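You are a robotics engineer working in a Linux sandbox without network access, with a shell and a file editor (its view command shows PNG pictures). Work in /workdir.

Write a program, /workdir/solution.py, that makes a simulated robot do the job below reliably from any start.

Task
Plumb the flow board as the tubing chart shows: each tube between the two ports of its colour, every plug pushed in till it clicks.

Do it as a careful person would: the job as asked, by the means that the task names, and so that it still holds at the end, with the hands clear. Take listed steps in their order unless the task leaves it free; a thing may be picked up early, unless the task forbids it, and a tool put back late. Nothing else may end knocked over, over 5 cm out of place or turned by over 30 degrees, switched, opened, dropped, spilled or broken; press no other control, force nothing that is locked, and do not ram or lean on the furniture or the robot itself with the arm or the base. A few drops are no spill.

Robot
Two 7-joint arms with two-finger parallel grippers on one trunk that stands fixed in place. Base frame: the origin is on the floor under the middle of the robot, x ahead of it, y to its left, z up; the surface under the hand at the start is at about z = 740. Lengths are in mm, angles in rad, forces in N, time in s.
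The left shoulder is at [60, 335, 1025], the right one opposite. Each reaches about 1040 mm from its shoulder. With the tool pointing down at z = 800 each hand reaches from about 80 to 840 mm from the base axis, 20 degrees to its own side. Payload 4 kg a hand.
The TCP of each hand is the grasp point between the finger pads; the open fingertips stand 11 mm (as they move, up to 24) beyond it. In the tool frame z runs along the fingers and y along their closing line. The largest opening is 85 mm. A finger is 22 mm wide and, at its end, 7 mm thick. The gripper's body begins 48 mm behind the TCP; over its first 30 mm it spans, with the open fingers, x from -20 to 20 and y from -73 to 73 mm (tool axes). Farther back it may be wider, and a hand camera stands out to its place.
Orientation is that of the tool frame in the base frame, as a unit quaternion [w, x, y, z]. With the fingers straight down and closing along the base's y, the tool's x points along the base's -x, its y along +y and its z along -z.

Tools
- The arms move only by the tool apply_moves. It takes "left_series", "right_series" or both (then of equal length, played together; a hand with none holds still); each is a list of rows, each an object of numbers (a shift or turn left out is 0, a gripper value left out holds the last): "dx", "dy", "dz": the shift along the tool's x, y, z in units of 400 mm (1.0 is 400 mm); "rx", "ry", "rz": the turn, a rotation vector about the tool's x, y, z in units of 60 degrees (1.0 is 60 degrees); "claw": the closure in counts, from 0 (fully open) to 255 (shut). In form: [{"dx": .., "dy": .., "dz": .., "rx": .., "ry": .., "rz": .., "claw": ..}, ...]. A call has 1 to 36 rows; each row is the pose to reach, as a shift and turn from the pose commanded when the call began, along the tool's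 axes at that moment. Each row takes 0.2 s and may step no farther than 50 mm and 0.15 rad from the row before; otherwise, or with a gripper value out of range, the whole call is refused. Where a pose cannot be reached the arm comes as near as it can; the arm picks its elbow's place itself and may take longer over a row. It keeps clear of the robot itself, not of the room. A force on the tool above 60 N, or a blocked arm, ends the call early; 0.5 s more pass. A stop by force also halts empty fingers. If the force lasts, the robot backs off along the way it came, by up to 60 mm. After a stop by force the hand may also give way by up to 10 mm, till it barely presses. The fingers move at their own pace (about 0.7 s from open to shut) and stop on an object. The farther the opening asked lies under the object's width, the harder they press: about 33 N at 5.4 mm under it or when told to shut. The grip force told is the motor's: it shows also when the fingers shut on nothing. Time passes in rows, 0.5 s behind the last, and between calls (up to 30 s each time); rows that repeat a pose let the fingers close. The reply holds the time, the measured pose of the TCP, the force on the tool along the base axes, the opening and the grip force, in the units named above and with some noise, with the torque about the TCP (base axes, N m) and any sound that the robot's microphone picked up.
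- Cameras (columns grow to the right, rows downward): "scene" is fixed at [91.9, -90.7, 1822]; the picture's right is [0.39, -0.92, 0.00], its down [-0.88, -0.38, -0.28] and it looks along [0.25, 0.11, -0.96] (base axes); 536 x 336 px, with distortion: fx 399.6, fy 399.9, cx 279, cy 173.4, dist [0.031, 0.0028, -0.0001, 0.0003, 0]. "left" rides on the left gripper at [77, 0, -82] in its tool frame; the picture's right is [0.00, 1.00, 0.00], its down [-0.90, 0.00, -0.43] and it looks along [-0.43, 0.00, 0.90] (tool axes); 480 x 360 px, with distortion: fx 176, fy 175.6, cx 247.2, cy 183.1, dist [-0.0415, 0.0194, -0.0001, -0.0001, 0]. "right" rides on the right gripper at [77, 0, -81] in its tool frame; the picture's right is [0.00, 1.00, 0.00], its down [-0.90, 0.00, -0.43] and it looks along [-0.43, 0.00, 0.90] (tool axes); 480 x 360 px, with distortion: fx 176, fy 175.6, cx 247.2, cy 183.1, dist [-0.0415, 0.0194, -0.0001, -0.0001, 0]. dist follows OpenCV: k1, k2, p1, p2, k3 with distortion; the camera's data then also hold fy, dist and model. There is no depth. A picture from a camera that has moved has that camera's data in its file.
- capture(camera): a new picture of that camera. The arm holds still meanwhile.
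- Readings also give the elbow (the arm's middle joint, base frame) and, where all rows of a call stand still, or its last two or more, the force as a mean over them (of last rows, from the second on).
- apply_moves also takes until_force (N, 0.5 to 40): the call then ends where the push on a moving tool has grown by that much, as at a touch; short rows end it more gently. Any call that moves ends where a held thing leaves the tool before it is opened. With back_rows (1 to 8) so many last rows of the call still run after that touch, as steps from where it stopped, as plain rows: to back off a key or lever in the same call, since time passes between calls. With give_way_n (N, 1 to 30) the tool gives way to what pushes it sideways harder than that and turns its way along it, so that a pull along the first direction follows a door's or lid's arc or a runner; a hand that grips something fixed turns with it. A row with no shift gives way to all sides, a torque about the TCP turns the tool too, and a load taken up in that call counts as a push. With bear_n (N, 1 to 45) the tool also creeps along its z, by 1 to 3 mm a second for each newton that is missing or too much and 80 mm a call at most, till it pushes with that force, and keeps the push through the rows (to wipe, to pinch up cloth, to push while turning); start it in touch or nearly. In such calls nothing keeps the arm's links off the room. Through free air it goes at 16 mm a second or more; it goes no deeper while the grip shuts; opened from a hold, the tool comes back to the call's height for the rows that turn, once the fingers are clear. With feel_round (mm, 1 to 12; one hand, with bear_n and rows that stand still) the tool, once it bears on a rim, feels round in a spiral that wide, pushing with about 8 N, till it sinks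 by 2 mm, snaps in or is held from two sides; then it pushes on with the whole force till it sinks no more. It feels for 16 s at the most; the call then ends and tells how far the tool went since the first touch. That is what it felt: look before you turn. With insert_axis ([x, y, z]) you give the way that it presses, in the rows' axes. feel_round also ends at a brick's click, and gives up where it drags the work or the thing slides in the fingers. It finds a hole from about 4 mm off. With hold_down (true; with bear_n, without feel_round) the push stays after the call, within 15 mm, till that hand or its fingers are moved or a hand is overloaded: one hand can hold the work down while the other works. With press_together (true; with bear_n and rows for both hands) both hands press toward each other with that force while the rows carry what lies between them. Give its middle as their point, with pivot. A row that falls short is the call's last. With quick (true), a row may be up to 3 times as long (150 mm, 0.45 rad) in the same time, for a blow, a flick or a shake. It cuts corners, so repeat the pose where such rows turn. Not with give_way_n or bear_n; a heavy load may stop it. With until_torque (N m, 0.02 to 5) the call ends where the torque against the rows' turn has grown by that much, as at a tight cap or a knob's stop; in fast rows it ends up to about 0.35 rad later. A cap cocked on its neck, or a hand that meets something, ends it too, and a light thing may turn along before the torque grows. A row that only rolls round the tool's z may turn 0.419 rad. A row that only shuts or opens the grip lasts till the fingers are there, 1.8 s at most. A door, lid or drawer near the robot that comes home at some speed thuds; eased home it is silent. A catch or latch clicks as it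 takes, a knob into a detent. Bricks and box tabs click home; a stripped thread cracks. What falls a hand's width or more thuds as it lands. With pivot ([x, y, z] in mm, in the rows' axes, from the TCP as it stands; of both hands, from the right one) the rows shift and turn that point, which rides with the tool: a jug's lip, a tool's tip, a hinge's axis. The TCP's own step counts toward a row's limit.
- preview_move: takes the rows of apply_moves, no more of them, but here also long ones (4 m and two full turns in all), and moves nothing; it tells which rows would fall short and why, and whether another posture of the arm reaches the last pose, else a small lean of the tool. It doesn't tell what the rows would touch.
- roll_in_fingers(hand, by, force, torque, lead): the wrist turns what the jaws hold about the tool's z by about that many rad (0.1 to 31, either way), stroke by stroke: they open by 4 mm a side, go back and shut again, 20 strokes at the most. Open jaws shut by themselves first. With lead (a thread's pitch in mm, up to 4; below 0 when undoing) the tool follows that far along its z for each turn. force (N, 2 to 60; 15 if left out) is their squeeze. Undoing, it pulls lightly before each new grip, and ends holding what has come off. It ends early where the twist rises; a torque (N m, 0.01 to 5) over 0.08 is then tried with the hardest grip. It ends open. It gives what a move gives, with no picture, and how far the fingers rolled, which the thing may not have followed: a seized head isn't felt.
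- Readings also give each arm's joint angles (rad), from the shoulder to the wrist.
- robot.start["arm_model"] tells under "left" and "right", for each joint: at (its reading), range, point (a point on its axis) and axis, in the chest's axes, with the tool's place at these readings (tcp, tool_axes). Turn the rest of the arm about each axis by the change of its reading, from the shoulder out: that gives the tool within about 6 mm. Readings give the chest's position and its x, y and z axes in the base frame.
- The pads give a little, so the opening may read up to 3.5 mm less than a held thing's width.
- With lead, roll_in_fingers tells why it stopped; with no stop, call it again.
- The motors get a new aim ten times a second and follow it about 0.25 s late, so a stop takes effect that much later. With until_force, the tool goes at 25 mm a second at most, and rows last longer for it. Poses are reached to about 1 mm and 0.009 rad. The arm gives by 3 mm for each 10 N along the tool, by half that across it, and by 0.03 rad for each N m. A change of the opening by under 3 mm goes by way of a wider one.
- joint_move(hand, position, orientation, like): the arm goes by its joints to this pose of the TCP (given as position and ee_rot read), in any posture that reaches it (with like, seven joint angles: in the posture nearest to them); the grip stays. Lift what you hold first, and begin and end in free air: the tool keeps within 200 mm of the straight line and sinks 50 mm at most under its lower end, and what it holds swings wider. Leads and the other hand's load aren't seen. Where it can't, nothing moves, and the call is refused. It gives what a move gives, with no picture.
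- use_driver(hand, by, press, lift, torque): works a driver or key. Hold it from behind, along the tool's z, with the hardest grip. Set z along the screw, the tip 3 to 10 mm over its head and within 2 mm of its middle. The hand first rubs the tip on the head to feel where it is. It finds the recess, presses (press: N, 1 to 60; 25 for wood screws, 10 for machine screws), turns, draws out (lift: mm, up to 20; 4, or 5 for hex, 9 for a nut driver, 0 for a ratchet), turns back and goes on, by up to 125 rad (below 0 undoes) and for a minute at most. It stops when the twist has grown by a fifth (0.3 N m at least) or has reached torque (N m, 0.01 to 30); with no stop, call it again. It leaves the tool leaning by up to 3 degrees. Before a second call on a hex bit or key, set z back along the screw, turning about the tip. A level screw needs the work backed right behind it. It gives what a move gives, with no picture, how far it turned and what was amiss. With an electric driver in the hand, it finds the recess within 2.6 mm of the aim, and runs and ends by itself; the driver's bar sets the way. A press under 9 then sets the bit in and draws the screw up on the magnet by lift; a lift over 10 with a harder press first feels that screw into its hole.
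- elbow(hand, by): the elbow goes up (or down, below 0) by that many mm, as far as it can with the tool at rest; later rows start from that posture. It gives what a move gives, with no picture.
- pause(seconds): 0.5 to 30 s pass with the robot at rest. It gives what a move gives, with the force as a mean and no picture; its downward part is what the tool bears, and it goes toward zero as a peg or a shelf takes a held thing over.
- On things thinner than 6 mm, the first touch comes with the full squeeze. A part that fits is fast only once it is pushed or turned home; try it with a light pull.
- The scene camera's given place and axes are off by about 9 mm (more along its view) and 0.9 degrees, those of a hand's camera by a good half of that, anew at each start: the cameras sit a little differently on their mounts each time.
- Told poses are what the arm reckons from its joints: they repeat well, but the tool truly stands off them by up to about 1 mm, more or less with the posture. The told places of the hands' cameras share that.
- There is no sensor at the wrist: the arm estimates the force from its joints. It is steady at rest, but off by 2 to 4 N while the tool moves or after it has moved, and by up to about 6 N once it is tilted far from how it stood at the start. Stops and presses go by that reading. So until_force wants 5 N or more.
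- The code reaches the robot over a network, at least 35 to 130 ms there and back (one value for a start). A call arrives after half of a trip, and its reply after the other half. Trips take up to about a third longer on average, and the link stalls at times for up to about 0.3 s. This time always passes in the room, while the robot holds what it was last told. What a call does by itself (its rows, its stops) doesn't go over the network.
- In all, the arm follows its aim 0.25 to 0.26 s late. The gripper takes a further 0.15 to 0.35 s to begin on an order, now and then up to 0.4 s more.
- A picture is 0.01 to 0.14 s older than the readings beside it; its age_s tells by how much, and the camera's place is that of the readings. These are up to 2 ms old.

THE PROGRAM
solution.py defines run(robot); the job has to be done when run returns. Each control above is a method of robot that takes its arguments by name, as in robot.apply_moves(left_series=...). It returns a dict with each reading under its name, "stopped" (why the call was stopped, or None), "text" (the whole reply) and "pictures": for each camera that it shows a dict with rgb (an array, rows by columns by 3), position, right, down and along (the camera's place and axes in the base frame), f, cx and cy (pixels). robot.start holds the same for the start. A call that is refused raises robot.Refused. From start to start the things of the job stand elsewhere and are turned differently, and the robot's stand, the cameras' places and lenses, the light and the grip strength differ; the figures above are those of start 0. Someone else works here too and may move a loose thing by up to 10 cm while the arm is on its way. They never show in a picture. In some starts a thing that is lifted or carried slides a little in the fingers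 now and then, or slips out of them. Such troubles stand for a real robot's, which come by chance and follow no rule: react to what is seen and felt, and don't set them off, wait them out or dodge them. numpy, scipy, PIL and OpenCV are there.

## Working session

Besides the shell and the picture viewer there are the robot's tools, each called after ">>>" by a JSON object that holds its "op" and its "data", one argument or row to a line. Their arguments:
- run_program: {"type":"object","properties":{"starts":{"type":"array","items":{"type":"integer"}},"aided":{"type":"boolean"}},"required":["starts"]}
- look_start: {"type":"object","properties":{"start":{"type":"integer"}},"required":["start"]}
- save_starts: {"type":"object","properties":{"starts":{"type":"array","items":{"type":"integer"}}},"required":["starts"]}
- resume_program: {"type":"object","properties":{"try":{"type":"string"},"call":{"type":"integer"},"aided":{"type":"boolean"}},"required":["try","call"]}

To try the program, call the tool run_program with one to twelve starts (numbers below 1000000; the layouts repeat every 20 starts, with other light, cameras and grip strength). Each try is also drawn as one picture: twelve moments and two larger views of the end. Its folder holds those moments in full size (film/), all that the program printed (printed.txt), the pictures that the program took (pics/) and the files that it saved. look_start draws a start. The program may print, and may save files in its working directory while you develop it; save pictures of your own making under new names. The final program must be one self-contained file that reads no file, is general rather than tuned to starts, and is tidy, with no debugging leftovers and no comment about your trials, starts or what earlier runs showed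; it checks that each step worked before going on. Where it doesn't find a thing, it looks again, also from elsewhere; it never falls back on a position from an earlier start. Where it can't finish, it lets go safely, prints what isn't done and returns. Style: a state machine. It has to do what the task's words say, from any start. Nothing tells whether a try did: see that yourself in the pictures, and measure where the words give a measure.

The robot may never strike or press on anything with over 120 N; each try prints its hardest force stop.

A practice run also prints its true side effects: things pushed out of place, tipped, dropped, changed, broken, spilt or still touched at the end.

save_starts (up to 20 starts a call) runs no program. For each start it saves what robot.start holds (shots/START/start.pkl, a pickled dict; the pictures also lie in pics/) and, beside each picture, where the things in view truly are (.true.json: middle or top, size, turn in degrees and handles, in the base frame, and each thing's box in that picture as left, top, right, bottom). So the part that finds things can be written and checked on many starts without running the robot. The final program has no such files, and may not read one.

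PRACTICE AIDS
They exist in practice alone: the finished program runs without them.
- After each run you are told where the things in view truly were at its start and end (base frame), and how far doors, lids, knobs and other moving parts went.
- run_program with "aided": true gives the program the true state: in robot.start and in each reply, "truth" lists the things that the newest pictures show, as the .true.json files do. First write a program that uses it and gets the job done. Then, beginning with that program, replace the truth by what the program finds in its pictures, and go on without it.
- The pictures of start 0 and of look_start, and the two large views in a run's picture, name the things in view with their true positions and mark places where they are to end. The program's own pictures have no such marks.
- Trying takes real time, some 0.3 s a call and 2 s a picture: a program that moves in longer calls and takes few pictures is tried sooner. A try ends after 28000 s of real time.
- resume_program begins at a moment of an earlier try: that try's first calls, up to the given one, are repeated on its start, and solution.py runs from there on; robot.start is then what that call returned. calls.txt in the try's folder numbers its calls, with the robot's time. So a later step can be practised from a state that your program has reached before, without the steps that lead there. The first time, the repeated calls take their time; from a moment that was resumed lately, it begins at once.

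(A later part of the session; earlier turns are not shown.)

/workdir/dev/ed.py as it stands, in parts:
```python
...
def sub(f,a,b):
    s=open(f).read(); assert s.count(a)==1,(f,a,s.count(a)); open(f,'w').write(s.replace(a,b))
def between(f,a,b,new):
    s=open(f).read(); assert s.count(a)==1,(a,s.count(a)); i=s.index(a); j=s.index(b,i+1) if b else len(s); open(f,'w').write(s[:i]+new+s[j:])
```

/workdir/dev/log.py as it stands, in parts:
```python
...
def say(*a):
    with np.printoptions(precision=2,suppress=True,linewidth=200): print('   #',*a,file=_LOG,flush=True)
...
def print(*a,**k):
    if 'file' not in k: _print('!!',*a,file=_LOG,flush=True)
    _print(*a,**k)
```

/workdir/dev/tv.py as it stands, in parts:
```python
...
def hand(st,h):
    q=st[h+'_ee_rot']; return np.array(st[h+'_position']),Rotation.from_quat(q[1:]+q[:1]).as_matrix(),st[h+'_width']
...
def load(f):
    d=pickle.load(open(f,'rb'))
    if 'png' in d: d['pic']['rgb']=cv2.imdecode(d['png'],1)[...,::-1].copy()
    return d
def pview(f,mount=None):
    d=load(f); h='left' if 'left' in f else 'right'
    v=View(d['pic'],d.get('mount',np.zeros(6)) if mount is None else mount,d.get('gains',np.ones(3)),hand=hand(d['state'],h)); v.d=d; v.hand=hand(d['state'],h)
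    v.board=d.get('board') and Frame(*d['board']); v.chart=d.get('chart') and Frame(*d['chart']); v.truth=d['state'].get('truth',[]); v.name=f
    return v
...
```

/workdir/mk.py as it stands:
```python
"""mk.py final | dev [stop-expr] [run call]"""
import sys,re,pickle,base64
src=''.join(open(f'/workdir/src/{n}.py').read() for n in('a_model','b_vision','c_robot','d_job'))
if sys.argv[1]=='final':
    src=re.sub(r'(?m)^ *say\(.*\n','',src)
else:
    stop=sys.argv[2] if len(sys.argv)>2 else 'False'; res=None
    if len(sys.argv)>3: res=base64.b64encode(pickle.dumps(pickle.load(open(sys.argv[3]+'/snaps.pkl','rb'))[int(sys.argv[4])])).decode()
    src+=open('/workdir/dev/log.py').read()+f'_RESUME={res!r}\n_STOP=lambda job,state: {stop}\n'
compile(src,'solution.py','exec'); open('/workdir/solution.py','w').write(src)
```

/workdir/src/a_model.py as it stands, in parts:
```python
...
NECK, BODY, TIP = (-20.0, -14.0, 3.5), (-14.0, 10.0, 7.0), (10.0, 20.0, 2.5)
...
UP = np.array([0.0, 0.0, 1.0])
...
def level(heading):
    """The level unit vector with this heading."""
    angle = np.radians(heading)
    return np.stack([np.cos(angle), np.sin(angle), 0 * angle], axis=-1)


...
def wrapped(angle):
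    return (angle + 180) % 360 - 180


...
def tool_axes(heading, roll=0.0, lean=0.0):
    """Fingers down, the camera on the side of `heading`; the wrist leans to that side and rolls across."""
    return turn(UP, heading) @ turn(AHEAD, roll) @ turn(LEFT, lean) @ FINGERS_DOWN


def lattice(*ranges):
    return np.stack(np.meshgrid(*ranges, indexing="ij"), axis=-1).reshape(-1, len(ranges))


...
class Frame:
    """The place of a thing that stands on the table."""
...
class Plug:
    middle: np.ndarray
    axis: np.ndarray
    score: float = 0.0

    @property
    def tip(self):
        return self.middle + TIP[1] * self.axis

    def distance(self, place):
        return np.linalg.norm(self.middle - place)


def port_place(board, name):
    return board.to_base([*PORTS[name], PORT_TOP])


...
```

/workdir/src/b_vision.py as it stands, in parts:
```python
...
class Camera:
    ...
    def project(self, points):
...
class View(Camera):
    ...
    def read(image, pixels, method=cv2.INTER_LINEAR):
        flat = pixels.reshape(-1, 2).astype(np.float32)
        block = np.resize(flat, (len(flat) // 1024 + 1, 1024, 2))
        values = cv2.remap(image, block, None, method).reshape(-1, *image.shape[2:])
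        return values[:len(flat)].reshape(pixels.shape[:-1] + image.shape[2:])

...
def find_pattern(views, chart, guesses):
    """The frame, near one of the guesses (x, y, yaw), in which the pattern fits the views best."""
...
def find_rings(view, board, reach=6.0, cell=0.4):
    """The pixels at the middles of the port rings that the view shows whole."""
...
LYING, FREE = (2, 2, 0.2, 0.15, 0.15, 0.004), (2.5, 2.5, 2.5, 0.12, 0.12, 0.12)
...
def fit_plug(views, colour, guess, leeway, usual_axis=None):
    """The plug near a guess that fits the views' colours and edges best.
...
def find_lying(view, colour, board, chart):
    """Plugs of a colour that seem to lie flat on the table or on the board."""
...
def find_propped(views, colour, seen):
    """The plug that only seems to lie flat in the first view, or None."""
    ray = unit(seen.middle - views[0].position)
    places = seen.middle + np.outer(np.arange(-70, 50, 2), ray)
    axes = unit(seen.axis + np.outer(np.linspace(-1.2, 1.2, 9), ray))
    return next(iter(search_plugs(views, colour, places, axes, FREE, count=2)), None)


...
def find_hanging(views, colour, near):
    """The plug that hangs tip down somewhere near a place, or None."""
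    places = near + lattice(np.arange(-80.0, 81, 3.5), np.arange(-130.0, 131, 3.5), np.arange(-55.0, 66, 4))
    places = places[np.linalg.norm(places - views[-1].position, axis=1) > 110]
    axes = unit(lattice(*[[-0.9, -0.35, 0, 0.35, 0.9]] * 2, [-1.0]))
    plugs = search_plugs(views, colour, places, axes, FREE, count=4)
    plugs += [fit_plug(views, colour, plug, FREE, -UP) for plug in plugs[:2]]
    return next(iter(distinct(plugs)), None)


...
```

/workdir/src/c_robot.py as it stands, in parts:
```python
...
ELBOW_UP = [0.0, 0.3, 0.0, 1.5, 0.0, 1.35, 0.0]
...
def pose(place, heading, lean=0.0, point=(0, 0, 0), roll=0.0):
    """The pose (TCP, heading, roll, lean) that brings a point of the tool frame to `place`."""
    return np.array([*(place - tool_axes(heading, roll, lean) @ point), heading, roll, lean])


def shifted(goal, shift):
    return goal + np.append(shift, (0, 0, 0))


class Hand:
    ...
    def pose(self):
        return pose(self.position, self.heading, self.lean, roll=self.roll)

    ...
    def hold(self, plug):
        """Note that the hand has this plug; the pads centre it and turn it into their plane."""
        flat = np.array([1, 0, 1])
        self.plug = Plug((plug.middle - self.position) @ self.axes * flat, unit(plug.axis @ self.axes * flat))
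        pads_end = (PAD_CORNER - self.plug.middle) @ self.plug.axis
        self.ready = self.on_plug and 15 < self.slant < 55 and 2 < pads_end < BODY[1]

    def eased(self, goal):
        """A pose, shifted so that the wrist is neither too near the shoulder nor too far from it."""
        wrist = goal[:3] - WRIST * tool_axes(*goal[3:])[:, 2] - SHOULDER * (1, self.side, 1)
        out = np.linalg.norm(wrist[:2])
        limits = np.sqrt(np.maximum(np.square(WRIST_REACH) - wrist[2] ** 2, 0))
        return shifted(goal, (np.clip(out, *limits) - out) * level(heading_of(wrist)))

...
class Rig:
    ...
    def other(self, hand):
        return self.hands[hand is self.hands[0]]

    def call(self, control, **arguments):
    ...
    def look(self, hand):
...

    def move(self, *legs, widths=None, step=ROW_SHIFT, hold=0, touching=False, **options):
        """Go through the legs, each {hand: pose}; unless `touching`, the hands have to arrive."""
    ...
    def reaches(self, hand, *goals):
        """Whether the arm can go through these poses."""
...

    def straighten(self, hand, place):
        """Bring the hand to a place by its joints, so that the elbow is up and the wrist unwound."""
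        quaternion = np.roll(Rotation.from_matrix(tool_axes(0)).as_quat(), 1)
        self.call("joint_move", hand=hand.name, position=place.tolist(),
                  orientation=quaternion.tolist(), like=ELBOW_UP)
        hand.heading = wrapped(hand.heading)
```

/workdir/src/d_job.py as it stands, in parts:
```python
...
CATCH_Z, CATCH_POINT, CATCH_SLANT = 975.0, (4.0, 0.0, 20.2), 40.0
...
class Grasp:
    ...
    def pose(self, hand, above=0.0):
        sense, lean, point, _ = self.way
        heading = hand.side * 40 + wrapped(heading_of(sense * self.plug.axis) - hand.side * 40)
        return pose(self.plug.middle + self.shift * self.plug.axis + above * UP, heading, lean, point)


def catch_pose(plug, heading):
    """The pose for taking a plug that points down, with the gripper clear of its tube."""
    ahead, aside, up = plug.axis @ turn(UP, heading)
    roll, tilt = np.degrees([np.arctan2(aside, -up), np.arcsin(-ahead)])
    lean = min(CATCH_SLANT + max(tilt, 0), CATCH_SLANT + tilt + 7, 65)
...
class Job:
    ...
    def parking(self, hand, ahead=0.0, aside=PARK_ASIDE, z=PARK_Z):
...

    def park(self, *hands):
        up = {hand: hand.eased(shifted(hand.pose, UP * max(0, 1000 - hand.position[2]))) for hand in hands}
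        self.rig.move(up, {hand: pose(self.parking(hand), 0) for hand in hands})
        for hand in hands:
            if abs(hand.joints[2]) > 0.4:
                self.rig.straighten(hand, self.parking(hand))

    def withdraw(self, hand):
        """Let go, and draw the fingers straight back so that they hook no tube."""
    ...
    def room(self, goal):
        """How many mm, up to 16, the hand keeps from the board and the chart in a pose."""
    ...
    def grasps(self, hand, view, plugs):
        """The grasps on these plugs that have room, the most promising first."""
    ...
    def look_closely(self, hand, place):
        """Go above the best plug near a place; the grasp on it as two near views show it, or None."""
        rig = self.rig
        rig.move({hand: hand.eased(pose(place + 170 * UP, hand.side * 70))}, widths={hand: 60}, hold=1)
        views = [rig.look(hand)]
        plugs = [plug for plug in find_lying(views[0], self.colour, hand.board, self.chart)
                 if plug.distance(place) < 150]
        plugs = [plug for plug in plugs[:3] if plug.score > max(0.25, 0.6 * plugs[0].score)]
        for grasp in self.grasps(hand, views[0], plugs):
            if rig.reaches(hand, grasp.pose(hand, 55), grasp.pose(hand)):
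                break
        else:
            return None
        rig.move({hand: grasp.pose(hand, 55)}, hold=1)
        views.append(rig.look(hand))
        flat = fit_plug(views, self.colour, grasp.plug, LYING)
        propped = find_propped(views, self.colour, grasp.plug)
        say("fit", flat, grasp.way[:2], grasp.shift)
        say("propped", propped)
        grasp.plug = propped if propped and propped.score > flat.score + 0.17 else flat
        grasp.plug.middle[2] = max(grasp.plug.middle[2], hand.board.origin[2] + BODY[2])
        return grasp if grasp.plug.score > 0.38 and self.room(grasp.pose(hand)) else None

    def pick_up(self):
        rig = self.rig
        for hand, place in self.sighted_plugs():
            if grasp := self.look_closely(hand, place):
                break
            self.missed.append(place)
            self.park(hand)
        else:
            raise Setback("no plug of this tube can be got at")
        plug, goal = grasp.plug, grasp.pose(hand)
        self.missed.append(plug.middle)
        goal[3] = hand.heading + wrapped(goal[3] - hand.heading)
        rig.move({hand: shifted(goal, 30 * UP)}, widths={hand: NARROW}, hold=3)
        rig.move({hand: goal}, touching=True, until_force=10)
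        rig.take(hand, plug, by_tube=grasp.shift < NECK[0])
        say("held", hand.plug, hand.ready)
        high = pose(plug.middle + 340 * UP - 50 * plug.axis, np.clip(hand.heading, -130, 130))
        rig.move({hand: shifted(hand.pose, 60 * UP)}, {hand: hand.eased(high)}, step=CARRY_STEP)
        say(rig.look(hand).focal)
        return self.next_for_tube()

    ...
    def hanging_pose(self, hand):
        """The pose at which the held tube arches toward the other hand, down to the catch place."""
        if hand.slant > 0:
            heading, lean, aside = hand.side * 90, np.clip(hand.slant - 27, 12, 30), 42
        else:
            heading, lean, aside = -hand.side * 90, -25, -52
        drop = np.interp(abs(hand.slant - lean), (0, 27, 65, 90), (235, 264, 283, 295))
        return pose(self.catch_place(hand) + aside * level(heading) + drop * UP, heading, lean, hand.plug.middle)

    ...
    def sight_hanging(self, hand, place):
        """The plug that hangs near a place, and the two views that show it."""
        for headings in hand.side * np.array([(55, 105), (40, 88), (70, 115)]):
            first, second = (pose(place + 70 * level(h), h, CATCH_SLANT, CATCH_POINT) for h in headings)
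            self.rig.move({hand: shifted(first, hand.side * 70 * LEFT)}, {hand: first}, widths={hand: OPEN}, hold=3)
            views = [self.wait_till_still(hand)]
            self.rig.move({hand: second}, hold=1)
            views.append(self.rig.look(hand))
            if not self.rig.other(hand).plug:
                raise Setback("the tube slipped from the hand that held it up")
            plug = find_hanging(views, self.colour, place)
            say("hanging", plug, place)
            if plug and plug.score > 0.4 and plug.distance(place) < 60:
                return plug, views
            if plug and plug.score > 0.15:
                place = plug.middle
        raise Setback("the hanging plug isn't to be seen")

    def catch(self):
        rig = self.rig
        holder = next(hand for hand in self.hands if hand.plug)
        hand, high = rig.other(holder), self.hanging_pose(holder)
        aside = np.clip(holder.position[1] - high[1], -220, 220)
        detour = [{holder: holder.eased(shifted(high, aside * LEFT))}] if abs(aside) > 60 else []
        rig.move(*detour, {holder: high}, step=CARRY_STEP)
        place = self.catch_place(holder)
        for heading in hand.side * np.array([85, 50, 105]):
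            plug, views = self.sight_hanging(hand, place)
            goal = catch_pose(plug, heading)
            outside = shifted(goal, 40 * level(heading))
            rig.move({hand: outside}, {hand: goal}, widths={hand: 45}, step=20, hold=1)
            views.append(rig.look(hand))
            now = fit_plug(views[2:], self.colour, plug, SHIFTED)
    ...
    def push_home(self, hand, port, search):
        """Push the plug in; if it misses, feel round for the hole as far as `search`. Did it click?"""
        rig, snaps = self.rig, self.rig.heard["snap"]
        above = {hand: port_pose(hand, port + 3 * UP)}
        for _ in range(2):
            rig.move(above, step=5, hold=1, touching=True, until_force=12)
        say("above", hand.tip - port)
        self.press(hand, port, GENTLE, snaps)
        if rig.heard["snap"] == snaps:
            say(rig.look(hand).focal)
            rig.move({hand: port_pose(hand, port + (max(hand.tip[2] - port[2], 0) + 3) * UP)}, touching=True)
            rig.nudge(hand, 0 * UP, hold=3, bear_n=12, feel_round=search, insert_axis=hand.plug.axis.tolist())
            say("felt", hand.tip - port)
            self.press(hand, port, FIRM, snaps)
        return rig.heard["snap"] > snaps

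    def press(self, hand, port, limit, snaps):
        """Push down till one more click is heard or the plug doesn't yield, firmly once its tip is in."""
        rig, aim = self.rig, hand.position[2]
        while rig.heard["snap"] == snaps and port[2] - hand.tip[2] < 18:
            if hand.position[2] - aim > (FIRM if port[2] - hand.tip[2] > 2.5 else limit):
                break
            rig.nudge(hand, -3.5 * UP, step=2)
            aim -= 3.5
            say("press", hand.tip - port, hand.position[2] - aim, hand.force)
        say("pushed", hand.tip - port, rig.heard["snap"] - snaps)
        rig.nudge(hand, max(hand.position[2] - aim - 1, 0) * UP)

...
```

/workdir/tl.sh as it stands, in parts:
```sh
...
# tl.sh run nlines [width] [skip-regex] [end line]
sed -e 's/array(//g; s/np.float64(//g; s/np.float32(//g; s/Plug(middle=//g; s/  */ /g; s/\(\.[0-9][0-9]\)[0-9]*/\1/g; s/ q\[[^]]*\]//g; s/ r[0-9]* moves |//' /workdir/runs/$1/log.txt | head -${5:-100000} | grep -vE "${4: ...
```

View /workdir/v/a.png

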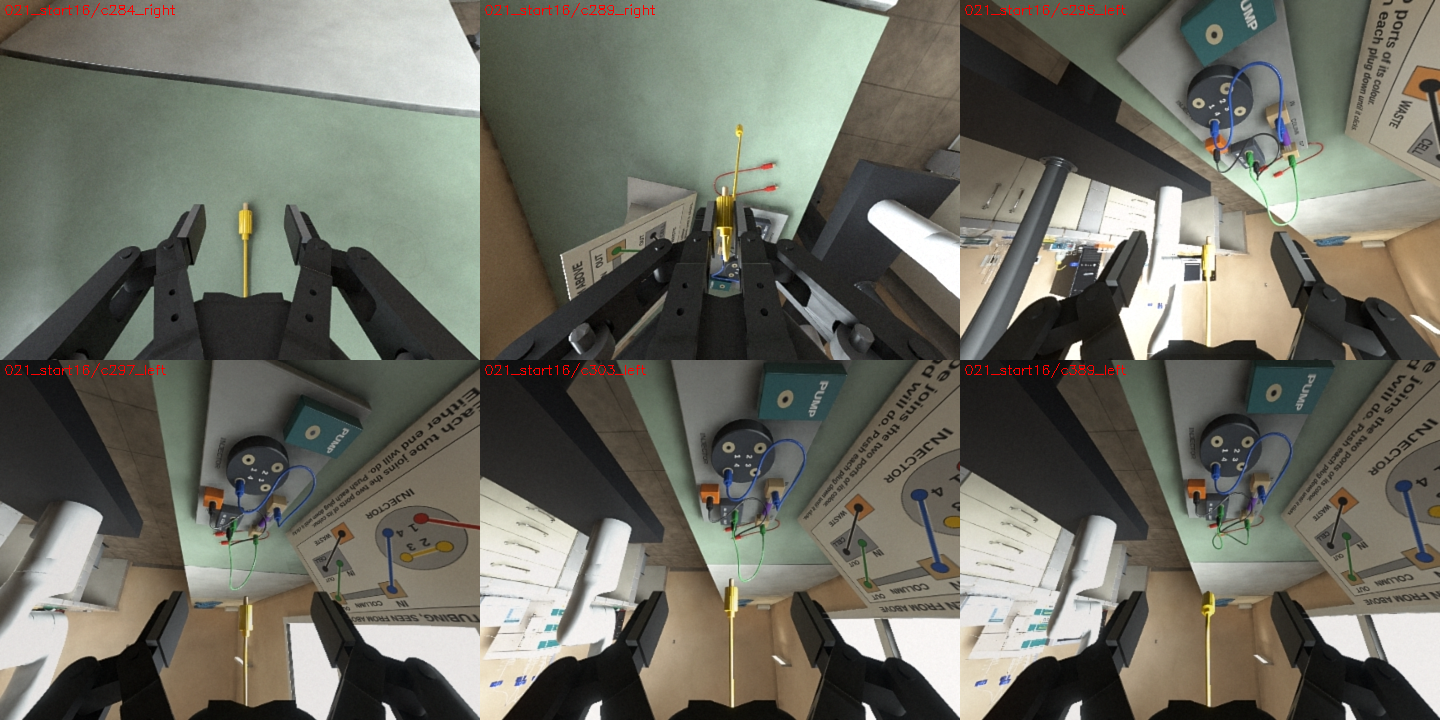

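```bash
cd /workdir && grep -n -A100 "== PICK_UP yellow" runs/021_start4/log.txt | sed -e 's/array(//g; s/np.float64(//g; s/np.float32(//g; s/Plug(middle=//g; s/  */ /g; s/\(\.[0-9][0-9]\)[0-9]*/\1/g; s/ q\[[^]]*\]//g' | grep -vE "choices|pause" | cut -c1-150 | sed -n 8,80p; cat > /tmp/t.py <<'E'
exec(open('dev/tv.py').read())
for f in sorted(glob.glob('runs/021_start4/c*.pkl')):
    n=int(f.split('/c')[1][:3])
    if 270<n<325:
        v=pview(f); print(n,v.d['state']['time'],[(t['centre'],t['tilt']) for t in v.truth if t['name']=='yellow tube plug'])
E
python /tmp/t.py
```

```text
416-269 t429.0 r616 preview_move | R [527.0, -387.3, 916.9] h-70 r-0 l-0 F[3, -1, 0] w60.4 g0 ['every row is in reach']
417-270 t432.4 r617 moves | R [529.1, -366.9, 818.9] h-99 r0 l-48 F[5, 1, 3] w60.4 g0 
418-271 t432.4 r618 capture c271_right
419- # fit [ 525.85, -387.7 , 745.67]), axis=[-0.17, -0.99, 0.01]), score=0.74)) (1, -48) 0
420- # propped [ 525.79, -387.81, 745.2 ]), axis=[-0.17, -0.98, -0.04]), score=0.79))
421-272 t434.6 r620 moves | R [528.5, -371.3, 795.4] h-100 r-0 l-48 F[3, 3, 3] w23.2 g0 
422-273 t436.4 r621 moves | R [528.6, -370.3, 764.8] h-99 r0 l-48 F[5, 1, 4] w23.2 g0 {'until_force': 10} 
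423-274 t437.8 r622 moves | R [528.7, -370.3, 764.7] h-99 r0 l-48 F[4, 1, 4] w13.6 g23 
424- # held [-1.27, -0. , 24.86]), axis=[0.68, 0. , 0.74]), score=0.0) True
425-275 t442.0 r628 moves | R [535.9, -338.9, 1087.6] h-100 r-0 l-0 F[1, 0, -1] w14.0 g23 
426-276 t442.0 r629 capture c276_right
427- # 176.0
428-== CATCH yellow after call 276
429-277 t447.2 r635 moves | R [407.2, -100.3, 1261.6] h-90 r-0 l16 F[1, 1, -2] w14.0 g23 
430-278 t450.8 r640 moves | L [454.5, 15.4, 993.7] h55 r0 l40 F[2, 1, -1] w85.2 g0 
431-279 t450.8 r640 capture c279_left
433-281 t452.2 r643 capture c281_left
434- # stirred 339
436-283 t455.3 r647 capture c283_left
437- # stirred 120
439-285 t456.7 r650 capture c285_left
440- # stirred 9
441-286 t459.1 r653 moves | L [387.4, 26.7, 992.7] h105 r0 l40 F[2, 0, -2] w85.2 g0 
442-287 t459.1 r654 capture c287_left
443- # hanging None [408.4 -50. 975. ]
444-288 t462.8 r659 moves | L [469.7, 1.5, 993.5] h40 r-0 l40 F[0, -1, -2] w85.2 g0 
445-289 t462.8 r660 capture c289_left
447-291 t464.3 r662 capture c291_left
448- # stirred 218
450-293 t467.2 r667 capture c293_left
451- # stirred 159
453-295 t468.7 r669 capture c295_left
454- # stirred 91
456-297 t473.7 r676 capture c297_left
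457- # stirred 48
459-299 t475.2 r678 capture c299_left
460- # stirred 0
461-300 t477.6 r681 moves | L [411.0, 29.8, 993.2] h88 r0 l40 F[2, -1, -2] w85.2 g0 
462-301 t477.6 r681 capture c301_left
463- # hanging [404.52, -44.81, 983.99]), axis=[-0.05, -0.85, -0.53]), score=0.17)) [408.4 -50. 975. ]
464-302 t480.2 r684 moves | L [432.2, 29.7, 1002.8] h70 r-0 l40 F[1, -1, -2] w85.2 g0 
465-303 t480.2 r685 capture c303_left
467-305 t481.6 r686 capture c305_left
468- # stirred 0
469-306 t484.0 r689 moves | L [370.7, 27.8, 1001.8] h115 r-0 l40 F[1, -1, -2] w85.2 g0 
470-307 t484.0 r689 capture c307_left
471- # hanging [406.59, -48.2 , 985.89]), axis=[ 0.24, -0.73, -0.64]), score=0.10)) [404.52 -44.81 983.99]
472-!! catch (yellow): the hanging plug isn't to be seen
473-== RECOVER yellow after call 307
474-308 t485.2 r690 moves | L [370.9, 27.9, 1001.5] h115 r-0 l40 F[1, -2, -2] w85.2 g0 
475-309 t487.4 r693 moves | L [343.7, 126.6, 1158.0] h115 r-0 l40 F[1, -2, -2] w85.2 g0 
476-310 t491.6 r698 moves | L [387.5, 282.9, 1069.5] h0 r0 l0 F[0, 0, -3] w85.2 g0 
477-311 t494.3 r701 joint_move | L [388.5, 282.5, 1069.7] h0 r0 l-0 F[0, 0, -3] w85.2 g0 
478-== CATCH yellow after call 311
479-312 t495.9 r703 moves | R [407.9, -99.7, 1262.6] h-90 r0 l16 F[0, -2, -2] w13.6 g22 
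480-313 t499.5 r708 moves | L [453.4, 15.1, 993.5] h55 r-0 l40 F[0, 0, -2] w85.2 g0 
481-314 t499.5 r708 capture c314_left
483-316 t500.9 r710 capture c316_left
484- # stirred 0
485-317 t503.3 r713 moves | L [387.8, 27.1, 993.6] h105 r0 l40 F[2, -1, -1] w85.2 g0 
486-318 t503.3 r714 capture c318_left
487- # hanging [408.17, -44.17, 987.18]), axis=[-0. , -0.04, -1. ]), score=0.59)) [408.4 -50. 975. ]
488-319 t505.7 r717 moves | L [409.0, -33.5, 1004.4] h85 r-0 l42 F[0, 0, -2] w45.2 g0 
489-320 t505.7 r718 capture c320_left
490- # now [408.17, -44.17, 987.18]), axis=[-0. , -0.04, -1. ]), score=0.59)) [408.15, -43.19, 987.19]), axis=[-0. , -0.02, -1. ]), score=0.81)) 0.23 
491-321 t507.1 r719 moves | L [409.0, -33.3, 1004.5] h85 r-0 l42 F[0, 0, -1] w26.4 g0 
492-322 t509.0 r721 moves | L [409.0, -33.3, 1004.5] h85 r-0 l42 F[0, 0, -1] w14.0 g23 
493- # held [ 3.6 , 0. , 20.21]), axis=[ 0.64, -0. , 0.77]), score=0.0) True
494-323 t509.0 r722 capture c323_left
495- # 176.0
496-== PLUG_IN yellow after call 323
497-324 t514.2 r732 moves | L [403.2, 156.7, 1019.9] h72 r0 l40 F[1, 0, -2] w14.0 g23 | R [403.5, -9.2, 1021.6] h-73 r0 l38 F[-2, -2, 0] w13.6 g22 
498-325 t518.2 r741 moves | L [401.7, 194.1, 898.3] h70 r-0 l40 F[0, -1, -2] w14.0 g23 | R [404.1, 7.7, 846.6] h-70 r0 l42 F[-2, -2, -2] w13.6 g23 
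271 432.4 [([554.0, -74.0, 747.0], 90), ([525.0, -388.0, 747.0], 90)]
276 442.0 [([583.0, -309.0, 807.0], 11), ([536.0, -337.0, 1061.0], 53)]
279 450.8 [([456.0, -55.0, 990.0], 11), ([407.0, -91.0, 1237.0], 37)]
281 452.2 [([419.0, -79.0, 987.0], 10), ([407.0, -91.0, 1237.0], 37)]
283 455.3 [([353.0, -65.0, 991.0], 13), ([407.0, -91.0, 1237.0], 37)]
285 456.7 [([355.0, -42.0, 991.0], 11), ([407.0, -91.0, 1237.0], 37)]
287 459.1 [([379.0, -72.0, 987.0], 10), ([407.0, -91.0, 1237.0], 37)]
289 462.8 [([447.0, -39.0, 989.0], 8), ([407.0, -91.0, 1237.0], 37)]
291 464.3 [([444.0, -51.0, 988.0], 8), ([407.0, -91.0, 1237.0], 37)]
293 467.2 [([426.0, -68.0, 986.0], 8), ([407.0, -91.0, 1237.0], 38)]
295 468.7 [([415.0, -67.0, 986.0], 7), ([407.0, -91.0, 1237.0], 38)]
297 473.7 [([410.0, -45.0, 986.0], 2), ([407.0, -91.0, 1237.0], 38)]
299 475.2 [([410.0, -45.0, 986.0], 2), ([407.0, -91.0, 1237.0], 38)]
301 477.6 [([410.0, -45.0, 986.0], 2), ([407.0, -91.0, 1237.0], 38)]
303 480.2 [([410.0, -45.0, 986.0], 2), ([407.0, -91.0, 1237.0], 38)]
305 481.6 [([410.0, -45.0, 986.0], 2), ([407.0, -91.0, 1237.0], 38)]
307 484.0 [([410.0, -45.0, 986.0], 2), ([407.0, -91.0, 1237.0], 38)]
314 499.5 [([408.0, -44.0, 987.0], 2), ([408.0, -91.0, 1238.0], 38)]
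316 500.9 [([408.0, -44.0, 987.0], 2), ([408.0, -91.0, 1238.0], 38)]
318 503.3 [([408.0, -44.0, 987.0], 2), ([409.0, -91.0, 1238.0], 38)]
320 505.7 [([408.0, -43.0, 986.0], 2), ([409.0, -91.0, 1238.0], 38)]
323 509.0 [([409.0, -43.0, 986.0], 2), ([409.0, -91.0, 1238.0], 38)]
```

```bash
cd /workdir && cat > /tmp/t.py <<'E'
import glob,pickle,numpy as np
for run in sorted(glob.glob('runs/02[01]_*')+glob.glob('runs/01[6-9]_*')):
    last={}
    out=[]
    for f in sorted(glob.glob(run+'/c*.pkl')):
        d=pickle.load(open(f,'rb')); T=d['state'].get('truth') or []
        if isinstance(T,dict): T=sum(T.values(),[])
        cur={}
        for t in T: cur.setdefault(t['name'],[]).append(np.array(t.get('centre',t.get('top',[0,0,0])),float))
        for n,ps in cur.items():
            if n in last and not n.startswith(str(d['colour'])):
                if len(last[n][0])>=len(ps):
                    dist=max(min(np.linalg.norm(p-q) for q in last[n][0]) for p in ps)
                    if dist>12 and not n.startswith(str(last[n][2])) and (len(last[n][0])==2 or 'tube' not in n): out.append(f"{n.replace(' tube plug','')} {dist:.0f} {last[n][1]}-{f.split('/')[-1][1:4]} ({d['step']} {d['colour']})")
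            if n not in last or len(ps)>=len(last[n][0]): last[n]=(ps,f.split('/')[-1][1:4],d['colour'])
    print(run,out)
print(list(last))
E
python /tmp/t.py | cut -c1-420
```

```text
runs/016_start14 []
runs/017_start0 ['blue 92 125-132 (CATCH red)']
runs/017_start12 ['blue 62 039-047 (CATCH yellow)']
runs/017_start14 []
runs/017_start16 []
runs/017_start3 []
runs/017_start5 ['blue 68 122-129 (CATCH red)']
runs/018_start0 []
runs/019_start0 ['red 21 159-164 (PICK_UP blue)']
runs/019_start11 []
runs/019_start14 []
runs/019_start16 []
runs/019_start5 []
runs/019_start8 ['yellow 84 164-169 (PICK_UP blue)']
runs/020_start0 ['red 19 152-157 (PICK_UP blue)']
runs/020_start1 []
runs/020_start11 []
runs/020_start14 ['yellow 150 180-185 (PICK_UP blue)', 'yellow 31 185-188 (CATCH blue)']
runs/020_start16 []
runs/020_start4 ['red 56 172-177 (PICK_UP blue)']
runs/020_start5 []
runs/020_start8 ['yellow 77 156-161 (PICK_UP blue)']
runs/021_start0 ['red 28 150-155 (PICK_UP blue)']
runs/021_start1 ['red 24 220-225 (PICK_UP yellow)']
runs/021_start11 []
runs/021_start14 ['yellow 157 153-158 (PICK_UP blue)', 'yellow 161 158-161 (CATCH blue)']
runs/021_start16 []
runs/021_start2 ['red 17 309-314 (PICK_UP yellow)']
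runs/021_start3 ['yellow 43 151-156 (PICK_UP blue)']
runs/021_start4 ['red 63 218-223 (PICK_UP blue)']
runs/021_start6 []
runs/021_start7 ['red 14 205-210 (PICK_UP yellow)']
runs/021_start8 ['yellow 72 158-163 (PICK_UP blue)']
runs/021_start9 ['green 33 044-049 (PICK_UP black)', 'red 54 164-169 (PICK_UP blue)']
['red tube', 'red tube plug', 'yellow tube', 'yellow tube plug', 'blue tube', 'blue tube plug', 'green tube', 'green tube plug', 'black tube', 'black tube plug', 'tubing chart', 'flow board']
```

```bash
cd /workdir && ls runs/021_start0 | grep -v '^c[0-9]' ; python - <<'E'
import json,glob,pickle
T=json.load(open(glob.glob('shots/0/pics/*scene*.true.json')[0]))
for t in (T if isinstance(T,list) else T.get('things',T)):
    if 'board' in t['name'] or 'chart' in t['name'] or 'red' in t['name']: print(t)
for run in sorted(glob.glob('runs/02[01]_*')):
    S=set()
    for f in sorted(glob.glob(run+'/c*.pkl')):
        d=pickle.load(open(f,'rb')); T=d['state'].get('truth') or []
        for t in T:
            if t['name'] in('flow board','tubing chart'): S.add((t['name'],tuple(t['centre']),t.get('turn')))
    print(run,S)
E
```

```text
calls.txt
film
film.png
log.txt
pics
printed.txt
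snaps.pkl
solution.py
{'name': 'red tube', 'centre': [447.0, -254.0, 743.0], 'corners': [[380.0, -254.0, 747.0], [490.0, -293.0, 742.0], [500.0, -248.0, 742.0], [376.0, -205.0, 747.0]], 'top_z': 747.0, 'box': [355, 168, 399, 208]}
{'name': 'red tube plug', 'centre': [359.0, -200.0, 747.0], 'size': [14.0, 14.0, 40.0], 'yaw': 69.0, 'tilt': 90, 'foot_top_z': [740.0, 754.0], 'box': [345, 202, 356, 213]}
{'name': 'red tube plug', 'centre': [364.0, -244.0, 747.0], 'size': [14.0, 14.0, 40.0], 'yaw': 137.0, 'tilt': 89, 'foot_top_z': [740.0, 754.0], 'box': [360, 208, 373, 217]}
{'name': 'flow board', 'centre': [330.0, 41.0, 762.0], 'size': [350.0, 196.0, 45.0], 'yaw': -90.0, 'tilt': 0, 'foot_top_z': [740.0, 785.0], 'box': [191, 127, 337, 241]}
runs/020_start0 {('tubing chart', (682.0, 28.0, 873.0), None), ('flow board', (330.0, 41.0, 762.0), None)}
runs/020_start1 {('tubing chart', (731.0, 7.0, 873.0), None), ('flow board', (392.0, -3.0, 762.0), None)}
runs/020_start11 {('flow board', (365.0, -4.0, 762.0), None)}
runs/020_start14 {('tubing chart', (646.0, -66.0, 873.0), None), ('flow board', (360.0, -62.0, 762.0), None)}
runs/020_start16 {('flow board', (455.0, -110.0, 762.0), None), ('flow board', (455.0, -110.0, 763.0), None)}
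runs/020_start4 {('tubing chart', (684.0, -6.0, 873.0), None), ('flow board', (388.0, -8.0, 762.0), None)}
runs/020_start5 {('tubing chart', (822.0, -51.0, 873.0), None), ('flow board', (486.0, 8.0, 762.0), None)}
runs/020_start8 {('flow board', (332.0, 7.0, 762.0), None), ('tubing chart', (651.0, -28.0, 873.0), None)}
runs/021_start0 {('tubing chart', (682.0, 28.0, 873.0), None), ('flow board', (330.0, 41.0, 762.0), None)}
runs/021_start1 {('tubing chart', (731.0, 7.0, 873.0), None), ('flow board', (392.0, -3.0, 762.0), None)}
runs/021_start11 {('flow board', (365.0, -4.0, 762.0), None)}
runs/021_start14 {('tubing chart', (646.0, -66.0, 873.0), None), ('flow board', (360.0, -62.0, 762.0), None)}
runs/021_start16 {('flow board', (455.0, -110.0, 762.0), None), ('flow board', (455.0, -110.0, 763.0), None), ('tubing chart', (728.0, -96.0, 873.0), None)}
runs/021_start2 {('flow board', (439.0, -67.0, 762.0), None), ('tubing chart', (726.0, -170.0, 873.0), None)}
runs/021_start3 {('tubing chart', (640.0, -125.0, 873.0), None), ('flow board', (335.0, -108.0, 762.0), None)}
runs/021_start4 {('tubing chart', (684.0, -6.0, 873.0), None), ('flow board', (388.0, -8.0, 762.0), None)}
runs/021_start6 {('flow board', (371.0, -7.0, 762.0), None), ('tubing chart', (710.0, 78.0, 873.0), None)}
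runs/021_start7 {('tubing chart', (750.0, -51.0, 873.0), None), ('flow board', (429.0, 0.0, 762.0), None)}
runs/021_start8 {('flow board', (332.0, 7.0, 762.0), None), ('tubing chart', (651.0, -28.0, 873.0), None)}
runs/021_start9 {('flow board', (371.0, 4.0, 762.0), None), ('tubing chart', (711.0, -59.0, 873.0), None)}
```

```bash
cd /workdir && cat dev/ed.py && cp -r src src_v3 && cat > /tmp/e.py <<'E'
exec(open('dev/ed.py').read())
sub(C,'15 < self.slant < 55','5 < self.slant < 55')
between(C,'    def straighten(self, hand, place):','        hand.heading = wrapped(hand.heading)','''    def straighten(self, hand, goal):
        """Bring the hand to a pose by its joints, so that the elbow is up and the wrist unwound."""
        quaternion = np.roll(Rotation.from_matrix(tool_axes(*goal[3:])).as_quat(), 1)
        self.call("joint_move", hand=hand.name, position=goal[:3].tolist(),
                  orientation=quaternion.tolist(), like=ELBOW_UP)
''')
E
python /tmp/e.py; tail -12 src/c_robot.py
```

```text
A,B,C,D=('/workdir/src/%s.py'%n for n in('a_model','b_vision','c_robot','d_job'))
def sub(f,a,b):
    s=open(f).read(); assert s.count(a)==1,(f,a,s.count(a)); open(f,'w').write(s.replace(a,b))
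def between(f,a,b,new):
    s=open(f).read(); assert s.count(a)==1,(a,s.count(a)); i=s.index(a); j=s.index(b,i+1) if b else len(s); open(f,'w').write(s[:i]+new+s[j:])
    def reaches(self, hand, *goals):
        """Whether the arm can go through these poses."""
        way = np.vstack([np.linspace(a, b, 5)[1:] for a, b in itertools.pairwise((hand.pose, *goals))])
        series = {f"{hand.name}_series": [hand.row(row, None) for row in way]}
        return "fall short" not in self.call("preview_move", **series)["text"]

    def straighten(self, hand, goal):
        """Bring the hand to a pose by its joints, so that the elbow is up and the wrist unwound."""
        quaternion = np.roll(Rotation.from_matrix(tool_axes(*goal[3:])).as_quat(), 1)
        self.call("joint_move", hand=hand.name, position=goal[:3].tolist(),
                  orientation=quaternion.tolist(), like=ELBOW_UP)
        hand.heading = wrapped(hand.heading)
```

```bash
cd /workdir && cat > /tmp/e.py <<'E'
exec(open('dev/ed.py').read())
sub(D,'''                self.rig.straighten(hand, self.parking(hand))

    def withdraw''','''                self.rig.straighten(hand, pose(self.parking(hand), 0))

    def withdraw''')
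sub(D,'''            self.rig.straighten(hand, self.parking(hand))
        for hand in self.hands:
            sightings''','''            self.rig.straighten(hand, pose(self.parking(hand), 0))
        for hand in self.hands:
            sightings''')
sub(D,'''                    self.rig.straighten(hand, self.parking(hand))
''','''                    self.rig.straighten(hand, pose(self.parking(hand), 0))
''')
sub(D,'''        return pose(self.plug.middle + self.shift * self.plug.axis + above * UP, heading, lean, point)
''','''        return pose(self.plug.middle + self.shift * self.plug.axis + above * UP, heading, lean, point)

    def approach(self, hand):
        """The poses on the way to just above the plug; the hand turns before it leans, or its wrist would flip."""
        near = self.pose(hand, 55)
        return hand.eased(pose(self.plug.middle + 150 * UP, near[3])), near
''')
between(D,'''        for grasp in self.grasps(hand, views[0], plugs):''','''    def pick_up(self):''','''        for _ in range(2):
            grasp = next((grasp for grasp in self.grasps(hand, above, plugs)
                          if rig.reaches(hand, *grasp.approach(hand), grasp.pose(hand))), None)
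            if not grasp:
                break
            high, near = grasp.approach(hand)
            rig.move({hand: high}, {hand: near}, hold=1)
            views = [above, rig.look(hand)]
            flat = fit_plug(views, self.colour, grasp.plug, LYING)
            propped = find_propped(views, self.colour, grasp.plug)
            say("fit", flat, grasp.way[:2], grasp.shift)
            say("propped", propped)
            plug = propped if propped and propped.score > flat.score + 0.17 else flat
            plug.middle[2] = max(plug.middle[2], hand.board.origin[2] + BODY[2])
            if plug.score < 0.38:
                break
            grasp.plug, plugs = plug, [plug]
            if abs(wrapped(grasp.pose(hand)[3] - hand.heading)) < 35 and self.room(grasp.pose(hand)):
                return grasp
            rig.move({hand: high})
        return None

''')
sub(D,'''        views = [rig.look(hand)]
        plugs = [plug for plug in find_lying(views[0], self.colour, hand.board, self.chart)
                 if plug.distance(place) < 150]
''','''        above = rig.look(hand)
        plugs = [plug for plug in find_lying(above, self.colour, hand.board, self.chart)
                 if plug.distance(place) < 150]
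''')
sub(D,'''        drop = np.interp(abs(hand.slant - lean), (0, 27, 65, 90), (235, 264, 283, 295))
''','''        drop = np.interp(abs(hand.slant - lean), (0, 27, 65, 90), (235, 264, 283, 295)) - 25 * hand.on_tube
''')
between(D,'''        for headings in hand.side * np.array([(55, 105), (40, 88), (70, 115)]):''','''            self.rig.move({hand: shifted(first''','''        for *headings, above in ((55, 105, 25), (40, 88, 55), (70, 115, 5)):
            first, second = (pose(place + 70 * level(heading) + above * UP, heading, CATCH_SLANT, CATCH_POINT)
                             for heading in hand.side * np.array(headings))
''')
sub(D,'plug.score > 0.4 and plug.distance(place) < 60','plug.score > 0.36 and plug.distance(place) < 60')
sub(D,'''            if plug and plug.score > 0.15:
                place = plug.middle
''','''            if plug and plug.score > 0.3:
                place = plug.middle
''')
sub(B,'np.arange(-55.0, 66, 4)','np.arange(-60.0, 85, 4)')
sub(D,'''        hand, high = rig.other(holder), self.hanging_pose(holder)
''','''        hand, high = rig.other(holder), self.hanging_pose(holder)
        if holder.twisted and holder.position[2] > CATCH_Z:
            rig.straighten(holder, holder.pose)
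''')
sub(C,'''    @property
    def tip(self):
        return self.position''','''    @property
    def twisted(self):
        """Whether the elbow has swung far round or the wrist has flipped."""
        return abs(self.joints[2]) > 1.0 or self.joints[5] < 0

    @property
    def tip(self):
        return self.position''')
E
python /tmp/e.py; grep -h -B1 -A3 "PLUG_IN" runs/021_start0/log.txt | cut -c1-150 | head -30
```

```text
   # 176.0
== PLUG_IN black after call 64
65 t116.1 r116 moves | L [323.1, 88.5, 1023.3] h71 r0 l40 F[-1, 1, -2] w13.5 g33 q[0.5, 0.2, 0.4, 2.0, -0.8, 1.3, -1.0] | R [321.1, -94.1, 968.1] h-71
66 t119.3 r121 moves | L [321.6, 86.5, 899.3] h70 r0 l42 F[0, 0, -2] w13.5 g33 q[0.4, 0.5, 0.3, 2.2, -1.0, 1.1, -0.5] | R [318.8, -98.3, 850.2] h-70 r
67 t119.3 r122 capture c067_right
--
77 t131.4 r138 moves | R [341.4, -197.5, 972.1] h-70 r0 l39 F[0, -2, 0] w29.5 g0 q[0.1, 0.3, 0.3, 2.0, -0.7, 1.3, -0.6]  
== PLUG_IN black after call 77
78 t135.2 r144 moves | L [267.4, 17.7, 849.0] h70 r-0 l41 F[0, 2, -2] w13.5 g32 q[0.5, 0.5, 0.2, 2.3, -1.4, 0.8, -0.4]  
79 t135.2 r145 capture c079_left
   # 176.0
--
   # 176.0
== PLUG_IN green after call 115
116 t193.4 r219 moves | L [397.4, 72.5, 1012.0] h70 r-0 l42 F[0, 2, -2] w13.5 g33 q[0.7, 0.4, 0.8, 1.8, -1.0, 1.5, -0.8] | R [394.5, -112.7, 959.4] h-
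117 t196.4 r223 moves | L [396.3, 71.1, 899.4] h70 r-0 l42 F[0, 2, -2] w13.5 g33 q[0.7, 0.7, 0.8, 2.0, -1.1, 1.4, -0.5] | R [394.0, -114.2, 850.6] h-7
118 t196.4 r224 capture c118_right
--
128 t208.5 r242 moves | R [413.8, -210.7, 973.7] h-70 r-0 l37 F[0, -3, 0] w29.5 g0 q[0.1, 0.4, 0.3, 1.8, -0.7, 1.4, -0.7]  
== PLUG_IN green after call 128
129 t212.9 r249 moves | L [320.2, -28.4, 849.4] h70 r-0 l42 F[-1, 1, 0] w13.5 g33 q[0.9, 0.7, 0.7, 2.1, -1.4, 1.2, -0.5]  
130 t212.9 r250 capture c130_left
   # 176.0
--
   # 176.0
== PLUG_IN blue after call 169
170 t278.5 r338 moves | L [392.0, 151.1, 1016.2] h72 r0 l41 F[-1, 1, -2] w13.5 g33 q[-0.2, 0.3, -0.1, 1.8, -0.6, 1.3, -1.0] | R [395.7, -12.7, 1021.8]
171 t282.4 r344 moves | L [394.8, 188.9, 898.8] h70 r-0 l40 F[-1, 3, -2] w13.5 g33 q[-0.2, 0.5, -0.2, 2.0, -0.6, 1.1, -0.7] | R [397.2, 3.5, 848.8] h-
172 t282.4 r345 capture c172_right
--
```

```bash
cd /workdir && python mk.py dev "sum(v for k,v in job.setbacks.items() if not isinstance(k,tuple))>=7" && cat dev/tv.py && cat > /tmp/t.py <<'E'
exec(open('dev/tv.py').read())
def relocate(view,board):
    guesses=np.append(board.origin[:2],board.yaw)+lattice(np.arange(-120,121,15),np.arange(-120,121,15),np.arange(-30,31,10))
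    seen,q=find_pattern([view],False,guesses)
    rings=find_rings(view,seen)
    if len(rings)<3: return q,len(rings),None,None
    def misses(x):
        f=Frame(x[0],x[1],board.origin[2],x[2])
        return (view.project(np.array([port_place(f,n) for n in rings]))-list(rings.values())).ravel()
    r=least_squares(misses,[*seen.origin[:2],seen.yaw],loss='soft_l1',f_scale=0.4)
    return q,len(rings),(r.x-[*board.origin[:2],board.yaw]).round(1),np.abs(r.fun).max().round(2)
for run in ('runs/021_start0','runs/021_start9'):
    for f in sorted(glob.glob(run+'/c*.pkl')):
        d=pickle.load(open(f,'rb'))
        if d['step'] in('PLUG_IN','CHECK') or (d['step']=='CATCH' and d['state'][f.split('_')[-1][:-4]+'_width']<20):
            v=pview(f); b=Frame(*d['board']); t=time.time(); print(f[5:],d['step'],len(find_rings(v,b,3)),relocate(v,b),round(time.time()-t,1))
E
OMP_NUM_THREADS=1 python /tmp/t.py
```

```text
import pickle,json,sys,time
exec(open('src/a_model.py').read()+open('src/b_vision.py').read())
np.set_printoptions(precision=2,suppress=True,linewidth=170)
def hand(st,h):
    q=st[h+'_ee_rot']; return np.array(st[h+'_position']),Rotation.from_quat(q[1:]+q[:1]).as_matrix(),st[h+'_width']
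def truth(s):
    th={}
    for c in ('scene','left','right'):
        for t in json.load(open(f'shots/{s}/pics/000_{c}.true.json'))['things']: th[(t['name'],tuple(t['centre']))]=t
    return list(th.values())
def load(f):
    d=pickle.load(open(f,'rb'))
    if 'png' in d: d['pic']['rgb']=cv2.imdecode(d['png'],1)[...,::-1].copy()
    return d
def pview(f,mount=None):
    d=load(f); h='left' if 'left' in f else 'right'
    v=View(d['pic'],d.get('mount',np.zeros(6)) if mount is None else mount,d.get('gains',np.ones(3)),hand=hand(d['state'],h)); v.d=d; v.hand=hand(d['state'],h)
    v.board=d.get('board') and Frame(*d['board']); v.chart=d.get('chart') and Frame(*d['chart']); v.truth=d['state'].get('truth',[]); v.name=f
    return v
def tplugs(v,col): return [np.array(t['centre']) for t in v.truth if t['name']==col+' tube plug']
import glob
def say(*a): pass
def crop(v,plugs,sc=7,r=42,flip=True):
    c=v.project(plugs[0].middle); M=np.array([[sc,0,(r*0.6-c[0])*sc],[0,sc,(r-c[1])*sc]])
    im=cv2.warpAffine(np.clip(v.rgb*170/np.percentile(v.rgb,80),0,255).astype(np.uint8)[...,::-1].copy(),M,(int(1.2*r*sc),2*r*sc),flags=cv2.INTER_CUBIC)
    for p,col in zip(plugs,((0,255,0),(255,0,255),(255,255,0))):
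        for q in v.project(outline_points(v,p.middle[None],p.axis[None],edge_marks()[0])[0]): cv2.circle(im,tuple(np.rint(M@[*q,1]).astype(int).tolist()),2,col,-1)
    return im[::-1,::-1] if flip else im
def sheet(name,ims,cols):
    ims=ims+[ims[0]*0]*(-len(ims)%cols)
    cv2.imwrite(f'v/{name}.png',np.vstack([np.hstack(ims[k:k+cols]) for k in range(0,len(ims),cols)]))
021_start0/c064_right.pkl CATCH 5 (np.float64(0.4076190444449601), 3, array([-0.3,  0. ,  0.1]), np.float64(0.05)) 0.2
021_start0/c067_right.pkl PLUG_IN 4 (np.float64(0.5464668004254734), 0, None, None) 0.2
021_start0/c079_left.pkl PLUG_IN 2 (np.float64(0.28214092590477063), 0, None, None) 0.2
021_start0/c115_right.pkl CATCH 5 (np.float64(0.41691505269025386), 3, array([-0.2, -0.3,  0.1]), np.float64(0.01)) 0.2
021_start0/c118_right.pkl PLUG_IN 0 (np.float64(0.4835805190012478), 0, None, None) 0.2
021_start0/c130_left.pkl PLUG_IN 1 (np.float64(0.2465374980121742), 0, None, None) 0.2
021_start0/c169_left.pkl CATCH 0 (np.float64(0.27915722967025847), 0, None, None) 0.2
021_start0/c172_right.pkl PLUG_IN 2 (np.float64(0.612493715105164), 0, None, None) 0.2
021_start0/c184_left.pkl PLUG_IN 4 (np.float64(0.4528849831491872), 2, None, None) 0.2
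021_start0/c221_left.pkl CATCH 0 (np.float64(0.2945378672700047), 0, None, None) 0.2
021_start0/c224_right.pkl PLUG_IN 4 (np.float64(0.4088074264416218), 0, None, None) 0.2
021_start0/c236_left.pkl PLUG_IN 3 (np.float64(0.4587892131332458), 0, None, None) 0.2
021_start0/c243_left.pkl PLUG_IN 2 (np.float64(0.44646500640361686), 0, None, None) 0.2
021_start0/c295_left.pkl CATCH 0 (np.float64(0.27343119279742534), 0, None, None) 0.2
021_start0/c298_right.pkl PLUG_IN 1 (np.float64(0.1986682518577748), 0, None, None) 0.2
021_start0/c310_left.pkl PLUG_IN 1 (np.float64(0.41358042876500806), 0, None, None) 0.2
021_start0/c323_left.pkl CHECK 0 (np.float64(0.6119714206709487), 0, None, None) 0.2
021_start0/c324_right.pkl CHECK 0 (np.float64(0.5704440507849968), 0, None, None) 0.2
021_start9/c061_right.pkl CATCH 4 (np.float64(0.25450959431364345), 2, None, None) 0.2
021_start9/c064_right.pkl PLUG_IN 2 (np.float64(0.5421080606149905), 0, None, None) 0.2
021_start9/c076_left.pkl PLUG_IN 2 (np.float64(0.2960213697410373), 0, None, None) 0.2
021_start9/c113_right.pkl CATCH 5 (np.float64(0.33269809632668135), 5, array([-0.2, -0. , -0. ]), np.float64(0.05)) 0.2
021_start9/c130_left.pkl CATCH 1 (np.float64(0.26331220876077216), 0, None, None) 0.2
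021_start9/c133_right.pkl PLUG_IN 1 (np.float64(0.4723238838613614), 0, None, None) 0.2
021_start9/c145_left.pkl PLUG_IN 1 (np.float64(0.23829372110417843), 0, None, None) 0.2
021_start9/c183_left.pkl CATCH 0 (np.float64(0.28301518668344394), 0, None, None) 0.2
021_start9/c186_right.pkl PLUG_IN 2 (np.float64(0.530565153809641), 0, None, None) 0.2
021_start9/c198_left.pkl PLUG_IN 4 (np.float64(0.46444387621239613), 4, array([-0. ,  0.2, -0. ]), np.float64(0.08)) 0.2
021_start9/c270_left.pkl CATCH 0 (np.float64(0.33404571220785034), 0, None, None) 0.2
021_start9/c287_right.pkl CATCH 3 (np.float64(0.2215956661774002), 1, None, None) 0.2
021_start9/c290_right.pkl PLUG_IN 4 (np.float64(0.3929977896857507), 0, None, None) 0.2
021_start9/c302_left.pkl PLUG_IN 2 (np.float64(0.46333546708954987), 0, None, None) 0.2
021_start9/c341_left.pkl CATCH 0 (np.float64(0.20826982137408342), 0, None, None) 0.2
021_start9/c344_right.pkl PLUG_IN 2 (np.float64(0.1697225470072355), 0, None, None) 0.2
021_start9/c356_left.pkl PLUG_IN 1 (np.float64(0.41234573161343135), 0, None, None) 0.2
021_start9/c369_left.pkl CHECK 0 (np.float64(0.5759891267604363), 0, None, None) 0.2
021_start9/c370_right.pkl CHECK 0 (np.float64(0.5700239914779166), 0, None, None) 0.2
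```

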